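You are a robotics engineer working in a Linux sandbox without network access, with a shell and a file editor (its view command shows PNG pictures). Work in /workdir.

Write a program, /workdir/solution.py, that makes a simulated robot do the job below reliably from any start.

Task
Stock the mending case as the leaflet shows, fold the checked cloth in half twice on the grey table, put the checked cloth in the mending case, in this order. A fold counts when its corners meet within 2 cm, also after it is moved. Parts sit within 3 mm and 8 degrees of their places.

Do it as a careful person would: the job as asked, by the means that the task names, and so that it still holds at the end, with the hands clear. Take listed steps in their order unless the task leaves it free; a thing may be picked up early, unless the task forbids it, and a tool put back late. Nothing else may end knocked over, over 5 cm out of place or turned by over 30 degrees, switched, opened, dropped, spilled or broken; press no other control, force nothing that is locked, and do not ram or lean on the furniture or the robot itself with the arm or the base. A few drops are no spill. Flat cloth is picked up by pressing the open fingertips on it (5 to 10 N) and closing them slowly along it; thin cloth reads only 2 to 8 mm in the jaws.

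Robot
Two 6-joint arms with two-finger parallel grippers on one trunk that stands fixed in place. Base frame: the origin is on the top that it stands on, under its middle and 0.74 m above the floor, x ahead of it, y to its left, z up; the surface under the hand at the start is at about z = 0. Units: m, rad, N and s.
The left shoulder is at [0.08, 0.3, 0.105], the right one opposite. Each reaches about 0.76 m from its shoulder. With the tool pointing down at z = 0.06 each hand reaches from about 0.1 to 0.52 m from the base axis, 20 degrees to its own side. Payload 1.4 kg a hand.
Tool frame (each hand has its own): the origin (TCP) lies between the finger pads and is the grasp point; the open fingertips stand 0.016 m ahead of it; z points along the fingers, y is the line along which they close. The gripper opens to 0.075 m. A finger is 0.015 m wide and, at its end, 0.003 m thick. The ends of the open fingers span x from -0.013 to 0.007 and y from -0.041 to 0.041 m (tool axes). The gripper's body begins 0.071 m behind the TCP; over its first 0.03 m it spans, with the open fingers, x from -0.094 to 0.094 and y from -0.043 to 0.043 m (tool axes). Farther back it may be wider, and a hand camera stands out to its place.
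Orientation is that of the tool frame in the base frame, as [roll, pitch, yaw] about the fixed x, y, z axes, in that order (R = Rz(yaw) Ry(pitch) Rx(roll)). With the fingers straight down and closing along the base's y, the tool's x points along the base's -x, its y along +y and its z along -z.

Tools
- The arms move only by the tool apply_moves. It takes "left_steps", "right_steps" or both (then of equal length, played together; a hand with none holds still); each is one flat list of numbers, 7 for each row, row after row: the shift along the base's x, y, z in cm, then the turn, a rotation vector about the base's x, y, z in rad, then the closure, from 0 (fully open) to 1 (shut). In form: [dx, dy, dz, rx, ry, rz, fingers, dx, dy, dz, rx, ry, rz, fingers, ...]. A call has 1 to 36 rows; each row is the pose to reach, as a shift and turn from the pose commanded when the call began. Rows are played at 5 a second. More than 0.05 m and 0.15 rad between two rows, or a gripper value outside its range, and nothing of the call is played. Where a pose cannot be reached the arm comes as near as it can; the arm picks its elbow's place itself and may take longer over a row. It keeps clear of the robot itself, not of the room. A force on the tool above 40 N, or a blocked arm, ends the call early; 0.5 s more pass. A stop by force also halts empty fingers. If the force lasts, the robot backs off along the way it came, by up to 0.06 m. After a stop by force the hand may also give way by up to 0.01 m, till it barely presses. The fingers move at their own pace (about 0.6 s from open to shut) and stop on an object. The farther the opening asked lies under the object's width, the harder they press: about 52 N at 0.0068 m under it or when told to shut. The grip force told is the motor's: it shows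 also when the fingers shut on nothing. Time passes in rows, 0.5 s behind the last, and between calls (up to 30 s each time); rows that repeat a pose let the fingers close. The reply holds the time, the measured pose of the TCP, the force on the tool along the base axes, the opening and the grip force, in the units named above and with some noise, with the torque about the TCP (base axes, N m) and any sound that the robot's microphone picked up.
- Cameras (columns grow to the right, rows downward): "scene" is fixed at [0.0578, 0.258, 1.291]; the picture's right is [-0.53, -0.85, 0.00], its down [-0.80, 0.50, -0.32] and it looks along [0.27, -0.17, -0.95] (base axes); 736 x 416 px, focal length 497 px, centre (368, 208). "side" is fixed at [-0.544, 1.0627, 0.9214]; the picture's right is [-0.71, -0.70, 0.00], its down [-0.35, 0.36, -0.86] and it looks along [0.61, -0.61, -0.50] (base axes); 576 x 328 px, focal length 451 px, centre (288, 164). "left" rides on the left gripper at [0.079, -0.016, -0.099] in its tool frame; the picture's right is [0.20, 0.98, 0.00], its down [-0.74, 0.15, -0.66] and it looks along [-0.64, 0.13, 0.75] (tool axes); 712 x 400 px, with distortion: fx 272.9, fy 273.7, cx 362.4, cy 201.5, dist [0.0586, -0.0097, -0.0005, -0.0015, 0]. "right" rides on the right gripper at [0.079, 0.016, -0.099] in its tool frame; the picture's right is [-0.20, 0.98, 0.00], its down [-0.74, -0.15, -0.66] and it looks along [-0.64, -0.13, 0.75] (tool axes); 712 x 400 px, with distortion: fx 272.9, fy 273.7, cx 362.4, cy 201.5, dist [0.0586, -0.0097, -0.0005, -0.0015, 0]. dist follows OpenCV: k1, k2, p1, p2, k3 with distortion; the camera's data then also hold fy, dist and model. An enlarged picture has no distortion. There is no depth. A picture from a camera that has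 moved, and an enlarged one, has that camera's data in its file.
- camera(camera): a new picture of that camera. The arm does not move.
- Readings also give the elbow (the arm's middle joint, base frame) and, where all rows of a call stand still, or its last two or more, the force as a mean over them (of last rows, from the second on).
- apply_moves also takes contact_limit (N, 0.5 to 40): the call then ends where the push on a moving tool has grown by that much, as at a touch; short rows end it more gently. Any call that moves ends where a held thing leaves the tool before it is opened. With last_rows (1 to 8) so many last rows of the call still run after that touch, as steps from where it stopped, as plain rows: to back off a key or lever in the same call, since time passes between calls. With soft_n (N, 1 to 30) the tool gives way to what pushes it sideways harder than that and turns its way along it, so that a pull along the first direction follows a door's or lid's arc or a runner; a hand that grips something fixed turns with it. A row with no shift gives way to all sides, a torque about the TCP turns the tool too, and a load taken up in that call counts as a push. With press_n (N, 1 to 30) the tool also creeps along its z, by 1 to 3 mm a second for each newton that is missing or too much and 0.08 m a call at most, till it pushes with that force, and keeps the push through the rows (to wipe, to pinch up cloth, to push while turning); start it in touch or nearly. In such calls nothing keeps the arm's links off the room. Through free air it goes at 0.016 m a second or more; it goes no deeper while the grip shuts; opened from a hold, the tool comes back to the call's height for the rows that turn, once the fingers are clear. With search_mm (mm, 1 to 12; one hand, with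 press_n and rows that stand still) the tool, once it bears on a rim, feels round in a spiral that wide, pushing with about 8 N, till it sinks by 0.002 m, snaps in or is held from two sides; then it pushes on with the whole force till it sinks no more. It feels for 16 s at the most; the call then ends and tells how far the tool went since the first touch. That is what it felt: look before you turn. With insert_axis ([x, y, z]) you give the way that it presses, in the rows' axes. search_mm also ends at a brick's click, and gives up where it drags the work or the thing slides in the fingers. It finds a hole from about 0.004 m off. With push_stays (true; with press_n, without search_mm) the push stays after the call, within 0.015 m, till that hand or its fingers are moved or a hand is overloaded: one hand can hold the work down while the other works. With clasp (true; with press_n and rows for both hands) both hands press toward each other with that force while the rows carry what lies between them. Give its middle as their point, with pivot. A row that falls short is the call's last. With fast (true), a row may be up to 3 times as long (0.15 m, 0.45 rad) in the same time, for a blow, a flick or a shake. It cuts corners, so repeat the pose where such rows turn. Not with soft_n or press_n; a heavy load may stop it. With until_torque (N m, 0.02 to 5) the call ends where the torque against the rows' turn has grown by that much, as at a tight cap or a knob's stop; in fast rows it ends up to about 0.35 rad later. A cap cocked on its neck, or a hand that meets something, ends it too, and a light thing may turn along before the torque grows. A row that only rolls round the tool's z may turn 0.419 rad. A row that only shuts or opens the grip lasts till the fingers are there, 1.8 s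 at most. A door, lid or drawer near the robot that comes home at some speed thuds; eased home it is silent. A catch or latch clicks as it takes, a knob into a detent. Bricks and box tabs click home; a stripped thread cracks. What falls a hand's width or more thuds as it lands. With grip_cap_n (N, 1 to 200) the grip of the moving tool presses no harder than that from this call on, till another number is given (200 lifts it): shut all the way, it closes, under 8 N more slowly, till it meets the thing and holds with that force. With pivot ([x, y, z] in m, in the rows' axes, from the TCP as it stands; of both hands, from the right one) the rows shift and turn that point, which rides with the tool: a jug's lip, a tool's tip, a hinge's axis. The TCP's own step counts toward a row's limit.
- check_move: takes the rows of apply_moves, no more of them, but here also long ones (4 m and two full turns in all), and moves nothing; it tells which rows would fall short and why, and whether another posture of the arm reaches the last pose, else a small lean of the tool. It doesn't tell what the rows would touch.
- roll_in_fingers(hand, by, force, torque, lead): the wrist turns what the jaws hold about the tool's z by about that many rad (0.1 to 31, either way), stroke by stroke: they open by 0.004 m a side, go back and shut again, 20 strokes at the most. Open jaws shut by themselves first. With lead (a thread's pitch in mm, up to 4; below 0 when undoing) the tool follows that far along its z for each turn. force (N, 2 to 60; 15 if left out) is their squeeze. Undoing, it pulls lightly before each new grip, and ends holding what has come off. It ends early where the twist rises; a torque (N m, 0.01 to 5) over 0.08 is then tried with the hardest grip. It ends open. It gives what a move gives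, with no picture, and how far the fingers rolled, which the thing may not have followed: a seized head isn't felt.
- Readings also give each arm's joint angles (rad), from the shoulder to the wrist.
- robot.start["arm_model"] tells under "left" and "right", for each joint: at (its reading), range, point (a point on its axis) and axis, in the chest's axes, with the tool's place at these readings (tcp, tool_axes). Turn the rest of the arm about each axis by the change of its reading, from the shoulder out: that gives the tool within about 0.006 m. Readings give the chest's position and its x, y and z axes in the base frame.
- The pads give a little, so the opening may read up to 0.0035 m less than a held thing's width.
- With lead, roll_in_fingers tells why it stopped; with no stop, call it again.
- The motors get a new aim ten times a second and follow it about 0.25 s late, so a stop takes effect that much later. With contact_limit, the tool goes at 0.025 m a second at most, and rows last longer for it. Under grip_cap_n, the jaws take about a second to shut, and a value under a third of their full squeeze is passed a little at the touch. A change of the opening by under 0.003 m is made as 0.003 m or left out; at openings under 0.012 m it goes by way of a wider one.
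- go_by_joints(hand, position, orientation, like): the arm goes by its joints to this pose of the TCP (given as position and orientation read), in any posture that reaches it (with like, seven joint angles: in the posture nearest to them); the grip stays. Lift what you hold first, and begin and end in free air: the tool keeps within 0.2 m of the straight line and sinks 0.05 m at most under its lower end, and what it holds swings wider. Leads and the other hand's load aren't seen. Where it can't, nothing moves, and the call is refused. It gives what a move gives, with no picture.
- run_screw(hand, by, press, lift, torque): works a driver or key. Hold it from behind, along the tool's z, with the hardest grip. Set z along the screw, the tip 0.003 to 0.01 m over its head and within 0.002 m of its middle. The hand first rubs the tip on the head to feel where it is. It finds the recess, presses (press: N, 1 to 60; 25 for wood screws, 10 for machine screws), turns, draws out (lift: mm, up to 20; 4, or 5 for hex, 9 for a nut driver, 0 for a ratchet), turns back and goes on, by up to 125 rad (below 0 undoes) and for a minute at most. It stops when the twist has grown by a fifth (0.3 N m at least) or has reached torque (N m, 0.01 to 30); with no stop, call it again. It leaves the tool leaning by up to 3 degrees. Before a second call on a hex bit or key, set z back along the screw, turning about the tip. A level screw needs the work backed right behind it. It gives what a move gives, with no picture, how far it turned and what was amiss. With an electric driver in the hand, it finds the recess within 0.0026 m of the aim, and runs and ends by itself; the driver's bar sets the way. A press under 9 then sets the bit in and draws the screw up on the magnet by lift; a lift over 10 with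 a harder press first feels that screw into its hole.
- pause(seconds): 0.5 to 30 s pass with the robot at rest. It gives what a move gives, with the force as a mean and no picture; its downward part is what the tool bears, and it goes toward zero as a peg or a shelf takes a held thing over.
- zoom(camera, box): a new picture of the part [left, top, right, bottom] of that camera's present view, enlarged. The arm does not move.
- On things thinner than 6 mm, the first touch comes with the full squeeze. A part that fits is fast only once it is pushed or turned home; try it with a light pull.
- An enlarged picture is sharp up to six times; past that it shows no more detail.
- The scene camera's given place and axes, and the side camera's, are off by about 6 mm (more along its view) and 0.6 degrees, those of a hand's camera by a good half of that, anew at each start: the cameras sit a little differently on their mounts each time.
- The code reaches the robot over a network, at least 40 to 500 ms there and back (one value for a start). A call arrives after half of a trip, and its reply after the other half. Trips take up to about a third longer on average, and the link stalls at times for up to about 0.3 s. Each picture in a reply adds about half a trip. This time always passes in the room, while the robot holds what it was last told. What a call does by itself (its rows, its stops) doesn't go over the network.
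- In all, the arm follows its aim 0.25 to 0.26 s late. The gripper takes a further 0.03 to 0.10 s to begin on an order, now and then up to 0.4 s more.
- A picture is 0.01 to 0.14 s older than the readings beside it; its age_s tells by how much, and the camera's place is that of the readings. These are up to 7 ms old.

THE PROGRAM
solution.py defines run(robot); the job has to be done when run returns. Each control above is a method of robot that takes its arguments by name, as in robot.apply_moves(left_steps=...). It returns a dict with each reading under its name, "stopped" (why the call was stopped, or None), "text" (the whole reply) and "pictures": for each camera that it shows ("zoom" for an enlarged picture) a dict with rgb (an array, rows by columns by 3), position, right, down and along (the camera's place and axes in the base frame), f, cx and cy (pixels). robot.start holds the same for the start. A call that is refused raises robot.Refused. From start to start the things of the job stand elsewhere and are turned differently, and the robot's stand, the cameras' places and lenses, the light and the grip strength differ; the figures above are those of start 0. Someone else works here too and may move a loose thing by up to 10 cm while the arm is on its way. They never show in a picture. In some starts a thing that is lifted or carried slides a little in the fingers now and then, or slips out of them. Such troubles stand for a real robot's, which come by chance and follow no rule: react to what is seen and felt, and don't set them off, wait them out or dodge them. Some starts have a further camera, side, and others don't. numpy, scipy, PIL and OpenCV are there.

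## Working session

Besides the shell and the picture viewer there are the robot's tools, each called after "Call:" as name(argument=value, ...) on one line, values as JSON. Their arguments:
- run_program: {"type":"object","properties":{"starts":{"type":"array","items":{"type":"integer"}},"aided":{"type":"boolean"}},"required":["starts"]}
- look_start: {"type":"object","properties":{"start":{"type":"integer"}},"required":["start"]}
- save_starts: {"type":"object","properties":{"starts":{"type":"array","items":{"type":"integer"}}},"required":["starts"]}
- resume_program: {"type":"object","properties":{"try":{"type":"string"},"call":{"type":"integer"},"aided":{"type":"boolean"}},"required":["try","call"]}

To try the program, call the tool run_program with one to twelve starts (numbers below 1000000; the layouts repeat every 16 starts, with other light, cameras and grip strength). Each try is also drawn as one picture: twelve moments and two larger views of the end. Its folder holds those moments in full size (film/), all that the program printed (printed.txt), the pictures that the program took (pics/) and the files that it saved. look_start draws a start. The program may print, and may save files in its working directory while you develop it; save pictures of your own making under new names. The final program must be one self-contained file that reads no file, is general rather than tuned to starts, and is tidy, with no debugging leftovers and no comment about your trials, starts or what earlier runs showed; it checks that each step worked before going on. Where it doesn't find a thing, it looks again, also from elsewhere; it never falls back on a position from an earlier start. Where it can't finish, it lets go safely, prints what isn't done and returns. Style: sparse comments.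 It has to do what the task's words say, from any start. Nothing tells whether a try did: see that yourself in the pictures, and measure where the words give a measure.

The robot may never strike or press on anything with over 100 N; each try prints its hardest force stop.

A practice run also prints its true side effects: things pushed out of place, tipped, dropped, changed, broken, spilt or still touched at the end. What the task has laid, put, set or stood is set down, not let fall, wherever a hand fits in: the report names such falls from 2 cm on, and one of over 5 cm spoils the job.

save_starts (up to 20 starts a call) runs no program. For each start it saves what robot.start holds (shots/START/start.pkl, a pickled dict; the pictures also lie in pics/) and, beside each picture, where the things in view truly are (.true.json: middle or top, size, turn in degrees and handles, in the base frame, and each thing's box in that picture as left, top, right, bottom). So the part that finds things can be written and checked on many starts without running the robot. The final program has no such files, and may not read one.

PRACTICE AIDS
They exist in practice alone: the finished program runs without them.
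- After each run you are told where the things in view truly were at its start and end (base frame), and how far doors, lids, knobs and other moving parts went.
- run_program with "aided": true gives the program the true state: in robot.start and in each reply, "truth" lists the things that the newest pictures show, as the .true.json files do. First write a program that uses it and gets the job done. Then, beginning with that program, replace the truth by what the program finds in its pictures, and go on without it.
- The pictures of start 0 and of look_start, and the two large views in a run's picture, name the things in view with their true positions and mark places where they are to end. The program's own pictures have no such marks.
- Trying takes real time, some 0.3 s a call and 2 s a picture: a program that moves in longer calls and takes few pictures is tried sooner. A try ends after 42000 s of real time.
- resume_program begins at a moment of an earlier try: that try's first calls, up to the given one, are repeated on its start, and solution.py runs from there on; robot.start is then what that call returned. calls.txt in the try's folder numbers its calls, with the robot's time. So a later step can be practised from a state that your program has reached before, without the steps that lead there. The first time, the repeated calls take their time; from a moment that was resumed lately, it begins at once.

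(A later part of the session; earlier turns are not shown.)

```bash
cd /workdir && cat > t182.py <<'E'
from devlib import *
import re,os
def tipfit(v):
    w=load(v); g=w.soft.mean(2); out=[]
    for s in (1,-1):
        P=apply(inverse(v['mount']),[[0.001,s*(v['gap']/2+.0015),TIP]]); px=w.project(P,np.eye(4))[0]; k=w.focal/P[0,2]
        o=grid(span(24,.5),span(20,.5))[:,::-1]; val=lookup(g,px+o).reshape(97,-1)
        lo=np.percentile(val,3); dark=(val<lo+.3*(np.median(val)-lo)).astype(np.uint8)
        n,lab,st,_=cv2.connectedComponentsWithStats(dark); i=1+st[1:,4].argmax(); ys,xs=np.nonzero(lab==i); top=ys.min()
        out.append([(xs[ys<top+8].mean()/2-20)/k*1000,(top/2-24)/k*1000])
    return np.array(out)
A=[]
for r in pickle.load(open('v/folds.pkl','rb')):
    if r['run']<189: continue
    name=r['name'].replace('/','_start'); T_=open(f'runs/{name}/log.txt').read(); n0=int(re.findall(r'(\d+) \d+s +STATE ready2',T_)[-1])
    V=runviews(name); v=[v for v in V if v['n']>=n0 and v['camera']=='right' and 'see_corners' in v['who']][0]
    f=tipfit(v); e=(r['axes']@r['seen'][0])[:2]; p=r['pressed']; d=(r['axes']@(p[5]-p[0]))[:2]
    A.append([*f.mean(0),*e,*d]); print(r['name'],f.round(1).ravel(),e.round(1),d.round(1),'z',r['shut'][[0,3],2],r['tries'],r['M2'])
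A=np.array(A); print(A.mean(0),A.std(0)); print(np.corrcoef(A.T).round(2))
E
python3 t182.py
```

```text
189/522 [ 0.9 -2.7 -1.  -2.5] [-0.8 -2.1] [13.5 31.7] z [13. 11.] 2 15
189/523 [ 0.2 -3.2 -1.5 -2.6] [ 0.1 -1. ] [ 9.8 30.8] z [11. 22.] 1 21
189/524 [ 0.6 -2.8 -1.2 -2.6] [-3.6 -1.9] [12.8 31.9] z [17. 23.] 1 18
189/525 [-0.5 -3.5 -1.9 -3.1] [-0.8 -2.1] [11.7 31. ] z [13. 21.] 1 20
189/526 [ 0.3 -2.5 -1.3 -2.3] [-2.2  0.5] [12.3 29.8] z [13. 23.] 1 19
189/527 [ 2.3 -2.9 -1.1 -3. ] [-1.2  0.7] [11.9 29.9] z [15. 21.] 1 14
189/528 [ 0.5 -3.7 -1.2 -3.7] [-1.  -0.3] [11.6 30. ] z [16. 16.] 1 14
189/530 [-0.3 -2.8 -2.  -2.7] [ 0. -1.] [10.2 29.3] z [12. 21.] 1 15
189/531 [ 0.2 -3.5 -1.6 -3.1] [-1.9 -2.1] [11.7 32.5] z [17. 18.] 1 13
189/532 [ 0.4 -1.7 -1.7 -1.5] [ 2.1 -0.9] [10.2 28.7] z [12. 20.] 1 19
189/533 [ 0.4 -2.5 -1.4 -2.6] [-2.4  1.4] [12.  29.9] z [13. 16.] 1 21
191/529 [-0.  -1.4 -1.9 -1.2] [-1.  -0.1] [11.3 29.2] z [11. 15.] 1 19
191/536 [ 0.3 -2.4 -2.  -2.3] [ 0. -1.] [11.3 29.3] z [15. 13.] 1 25
191/537 [-0.4 -3.7 -1.7 -3.2] [-0.9 -1.1] [12.2 29.8] z [13. 24.] 1 13
191/538 [ 0.1 -2.8 -1.4 -2.7] [-2.9 -3.1] [15.  32.5] z [11. 15.] 1 13
191/539 [ 0.4 -3.  -1.1 -2.4] [1. 1.] [10.8 27.5] z [6. 6.] 1 18
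191/540 [ 0.1 -2.6 -1.4 -2.5] [-5.3 -8.4] [16.3 36.5] z [12. 14.] 2 29
191/541 [-0.8 -2.7 -2.2 -2.3] [-0.9 -1.1] [11.8 28.1] z [13. 19.] 1 27
191/542 [ 1.1 -2.4 -0.8 -2.5] [-2.5  1.4] [13.5 26.5] z [16. 16.] 1 14
191/543 [-0.4 -3.1 -1.7 -2.7] [-0.8 -1.2] [11.6 30.3] z [13. 15.] 1 15
191/544 [-0.  -3.6 -1.6 -3. ] [-1.9 -0.5] [12.5 29.7] z [13. 25.] 1 12
191/546 [-0.2 -3.3 -2.1 -2.9] [ 1.  -0.9] [11.6 28.6] z [14. 20.] 1 14
191/547 [-0.1 -3.  -1.9 -2.7] [ 0.3 -4. ] [10.3 32. ] z [17. 21.] 1 29
192/0 [ 2.1 -2.9 -0.1 -3.2] [-2.  -0.4] [10.8 29.1] z [14. 17.] 1 17
192/13 [-0.3 -3.4 -1.8 -2.9] [-1.9 -2.1] [11.3 31.7] z [15. 17.] 1 14
192/2 [-0.5 -3.5 -2.  -3.1] [ 2.1 -4. ] [ 7.5 35.1] z [1. 2.] 2 20
192/403 [ 0.2 -3.2 -1.5 -3. ] [-0.7 -4.1] [12.8 33. ] z [16. 20.] 1 12
192/404 [ 0.3 -2.6 -1.6 -2.5] [0. 0.] [10.9 29. ] z [12. 25.] 1 19
192/405 [ 0.3 -2.9 -1.3 -3. ] [-1.9 -0.5] [13.6 31.4] z [1. 6.] 2 12
192/408 [-0.2 -1.8 -2.2 -1.8] [ 0.5 -3. ] [10.  33.9] z [16.  7.] 1 12
192/409 [ 0.8 -2.7 -1.  -2.8] [-1.9 -1.1] [13. 30.] z [12. 20.] 1 15
192/412 [-0.3 -1.9 -1.6 -2. ] [-3.2 -8. ] [11.6 36.8] z [16. 16.] 1 19
192/414 [ 0.7 -3.8 -1.  -3.7] [-2.4  1.5] [12.2 29.8] z [14. 23.] 1 11
192/415 [ 0.5 -3.3 -1.1 -3.2] [-2.2  0.5] [12.8 31.1] z [1. 3.] 2 36
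192/6 [ 1.3 -2.9 -0.4 -2.8] [-2.7 -1.7] [13.9 32.1] z [17. 17.] 1 15
193/0 [ 1.8 -3.3 -0.1 -3.2] [-1.   3.9] [10.5 24.2] z [12. 14.] 1 23
193/13 [-0.4 -3.7 -1.8 -2.9] [-0.9 -2. ] [10.9 30.4] z [16. 20.] 1 15
193/400 [ 0.6 -2.9 -1.1 -3. ] [-2.2  0.5] [13.  26.8] z [14. 26.] 1 21
193/401 [ 0.9 -2.9 -0.3 -3. ] [-3.9 -1.3] [12.9 31. ] z [17. 18.] 1 17
193/404 [ 0.2 -2.6 -1.6 -2.5] [0. 0.] [10.4 29.6] z [12. 21.] 1 17
193/405 [ 0.2 -3.1 -1.3 -3. ] [-1.9 -0.5] [13.5 32.3] z [13. 21.] 1 13
193/406 [ 0.9 -3.2 -0.7 -3.1] [-1.7 -1.4] [14.4 30.2] z [13. 25.] 1 21
193/409 [ 0.8 -2.7 -1.  -2.8] [-2.8 -2.2] [13.8 31.1] z [13. 18.] 1 15
193/410 [-0.2 -2.7 -1.7 -2.5] [-1.7 -2.2] [14.  31.1] z [12. 23.] 1 13
193/414 [ 0.8 -3.8 -1.  -3.7] [-2.2  0.5] [11.6 27.6] z [12. 21.] 1 19
193/415 [ 0.6 -3.3 -1.1 -3.2] [-2.9 -0.7] [13.6 29. ] z [13. 24.] 1 16
193/45 [ 0.3 -2.5 -1.3 -2.4] [-1.9 -2.1] [12.2 30.8] z [12. 20.] 1 21
[-0.5046 -2.841  -1.3876 -1.2347 12.0638 30.4793] [0.5599 0.5026 1.4655 2.1133 1.5379 2.3163]
[[ 1.   -0.21 -0.39  0.42  0.29 -0.33]
 [-0.21  1.    0.13 -0.22 -0.06  0.13]
 [-0.39  0.13  1.    0.18 -0.77 -0.22]
 [ 0.42 -0.22  0.18  1.   -0.18 -0.87]
 [ 0.29 -0.06 -0.77 -0.18  1.    0.16]
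 [-0.33  0.13 -0.22 -0.87  0.16  1.  ]]
```

```bash
cd /workdir && cat > t183.py <<'E'
from devlib import *
import re,os
cells=[]
for r in pickle.load(open('v/folds.pkl','rb')):
    if r['name'] not in sys.argv[1:]: continue
    name=r['name'].replace('/','_start'); T_=open(f'runs/{name}/log.txt').read(); n0=int(re.findall(r'(\d+) \d+s +STATE ready2',T_)[-1])
    V=runviews(name); v=[v for v in V if v['n']>=n0 and v['camera']=='right' and 'see_corners' in v['who']][0]; w=load(v)
    true=r['pressed'][0]/1000; seen=true-r['seen'][0]/1000; ims=[]
    for im in (bgr(w),np.dstack([w.blueness*255]*3).astype(np.uint8)):
        im=cv2.resize(im[30:230,270:470],(400,400),interpolation=cv2.INTER_CUBIC)
        for p,c in ((true,(0,255,0)),(seen,(0,0,255))): dots(im,(w.project(p)-[270,30]+.5)*2,c,3)
        ims.append(im)
    cv2.putText(ims[0],r['name'],(5,16),0,.6,(0,255,255),1); cells.append(np.vstack(ims))
cv2.imwrite('v/a.png',np.hstack(cells))
E
python3 t183.py 191/540 192/412 192/2 193/0; ./lg 192_start412 'corner r' | cut -c1-100;  ./lg 191_start540 'corner r' | cut -c1-100
```

```text
46 80s corner r pinch 2:-1,3,1
72 126s corner r aim_at_other_end 1:0,1,2
77 130s corner r aim_at_other_end 1:-0,1,2
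151 265s corner r see_corners 0:5,-7,1 3:-9,-9,3
181 303s corner r make 1:1,6,1 2:-8,12,2
186 314s corner r pull_to_end 1:6,4,1 2:-3,10,2
193 323s corner r pull_to_end 1:7,3,1 2:-3,8,2
199 332s corner r pull_to_end 1:7,2,1 2:-3,7,2
227 363s corner r see_corners 0:19,3,13 1:13,4,1 2:3,6,1 3:8,-5,8
466 628s corner r pinch 2:-0,3,1
486 668s corner r aim_at_other_end 1:-1,1,2
491 670s corner r aim_at_other_end 1:0,2,2
559 790s corner r see_corners 0:7,-7,1 3:-6,-8,3
579 820s corner r see_corners 0:4,-5,1 3:-7,-10,8
598 851s corner r see_corners 1:1,9,1 2:-3,14,5
603 861s corner r see_corners 1:8,2,1 2:4,7,5
610 868s corner r see_corners 1:10,1,1 2:6,7,5
616 875s corner r see_corners 1:8,2,1 2:4,7,5
622 882s corner r see_corners 0:14,5,31 1:3,4,1 2:-1,8,4 3:12,8,41
650 907s corner r see_corners 0:29,-1,12 1:29,9,1 2:25,12,2 3:4,-6,6
```

View /workdir/v/a.png

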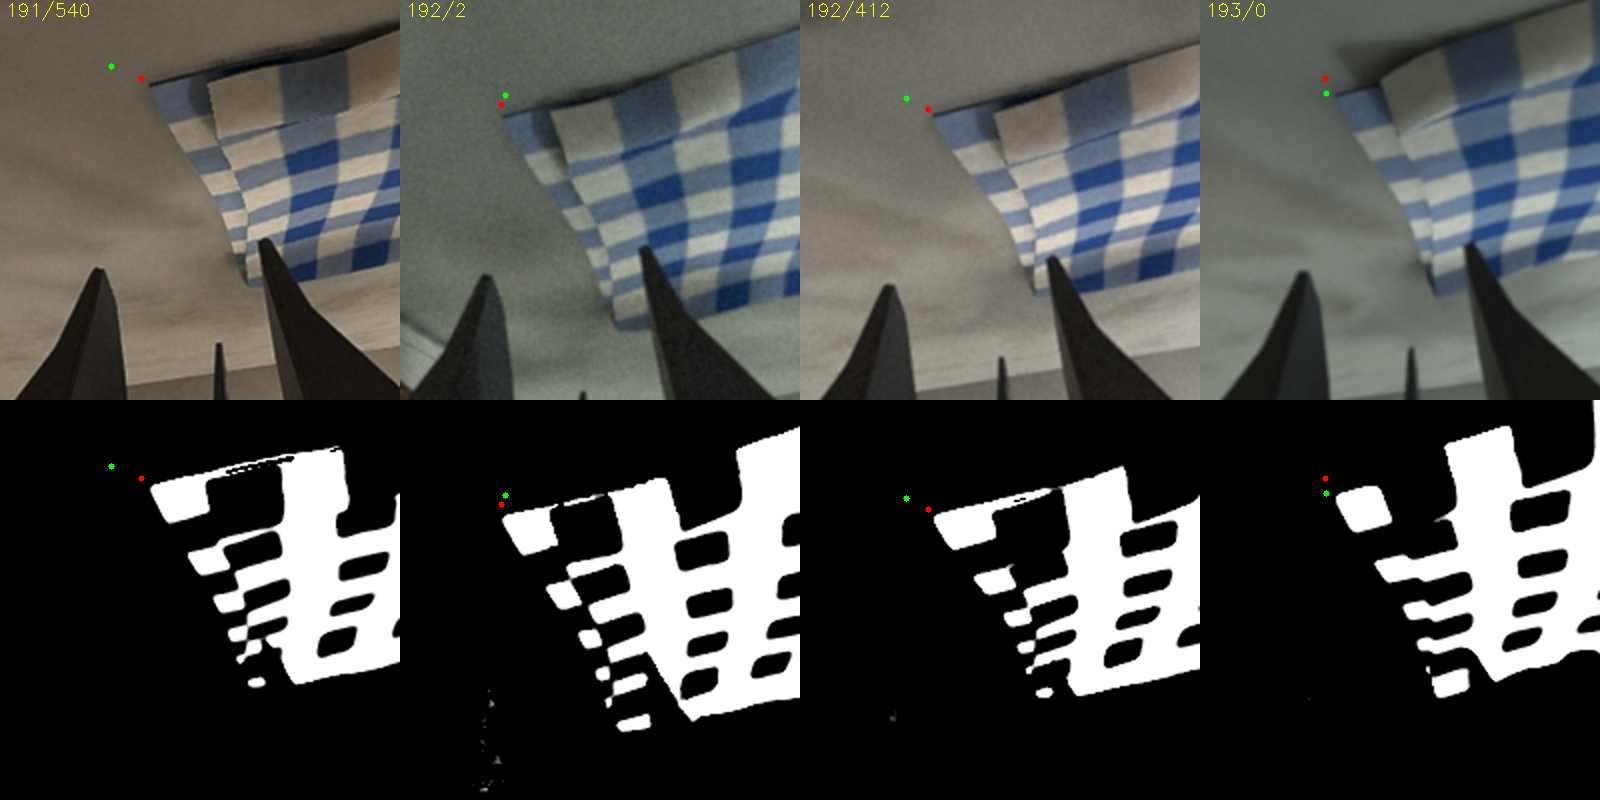

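```bash
cd /workdir
cat > e.py <<'E'
from ed import *
sub('7_cloth.py',"np.clip(width + .0165, .1645, .17)","np.clip(width + self.WIDEN, .163, .182)")
sub('7_cloth.py',"    TILT, LANDING = .35, -.027\n","    TILT, LANDING = .35, -.027\n    WIDEN = .019\n")
sub('7_cloth.py',"(.03, .0285), (.6, .55)","(.0285, .0285), (.6, .55)")
sub('7_cloth.py',"SHORT, SKEW, ALONG = .015, .019, .009","SHORT, SKEW, ALONG = .013, .02, .009")
sub('7_cloth.py',"expected = 6 * (2.5 * LAYER - right.gap)","expected = 6 * (2.2 * LAYER - right.gap)")
E
python3 e.py && echo "VAR={n:dict(look=1,stow=0,WIDEN=.022 if n in (0,406,414,404,412,13) else .019) for n in range(600)}" > x/var.py && python3 bx.py x/var.py x/c20.py && timeout 300 python3 -u mock.py 6 | grep -v TIGHT | tail -4 | cut -c1-200
```

```text
2807 lines
17 30s  slide [0.3   0.168 0.   ] -0.2 left right [0.33 0.34 0.29 0.29] [0.33 0.1  0.25 0.06] expect sheet [307. 173.] 0.02 [340. 340.] 0.93
70 155s  slide [0.2404 0.135  0.    ] -1.3508 left right [0.32 0.3  0.41 0.19] [0.32 0.06 0.18 0.14] expect sheet [296. 167.] -1.27 [166. 333.] 1.00
86 189s  slide [0.2404 0.135  0.    ] -0.0795 left right [0.41 0.2  0.36 0.16] [0.18 0.13 0.12 0.11] expect sheet [249. 139.] -1.34 [166. 333.] 1.00
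134 306s  END [ 0.252 -0.14   0.   ]
```

```bash
cd /workdir && cat x/var.py && ls runs | tail -3
```

```text
VAR={n:dict(look=1,stow=0,WIDEN=.022 if n in (0,406,414,404,412,13) else .019) for n in range(600)}
194_start609
194_start610
194_start611
```

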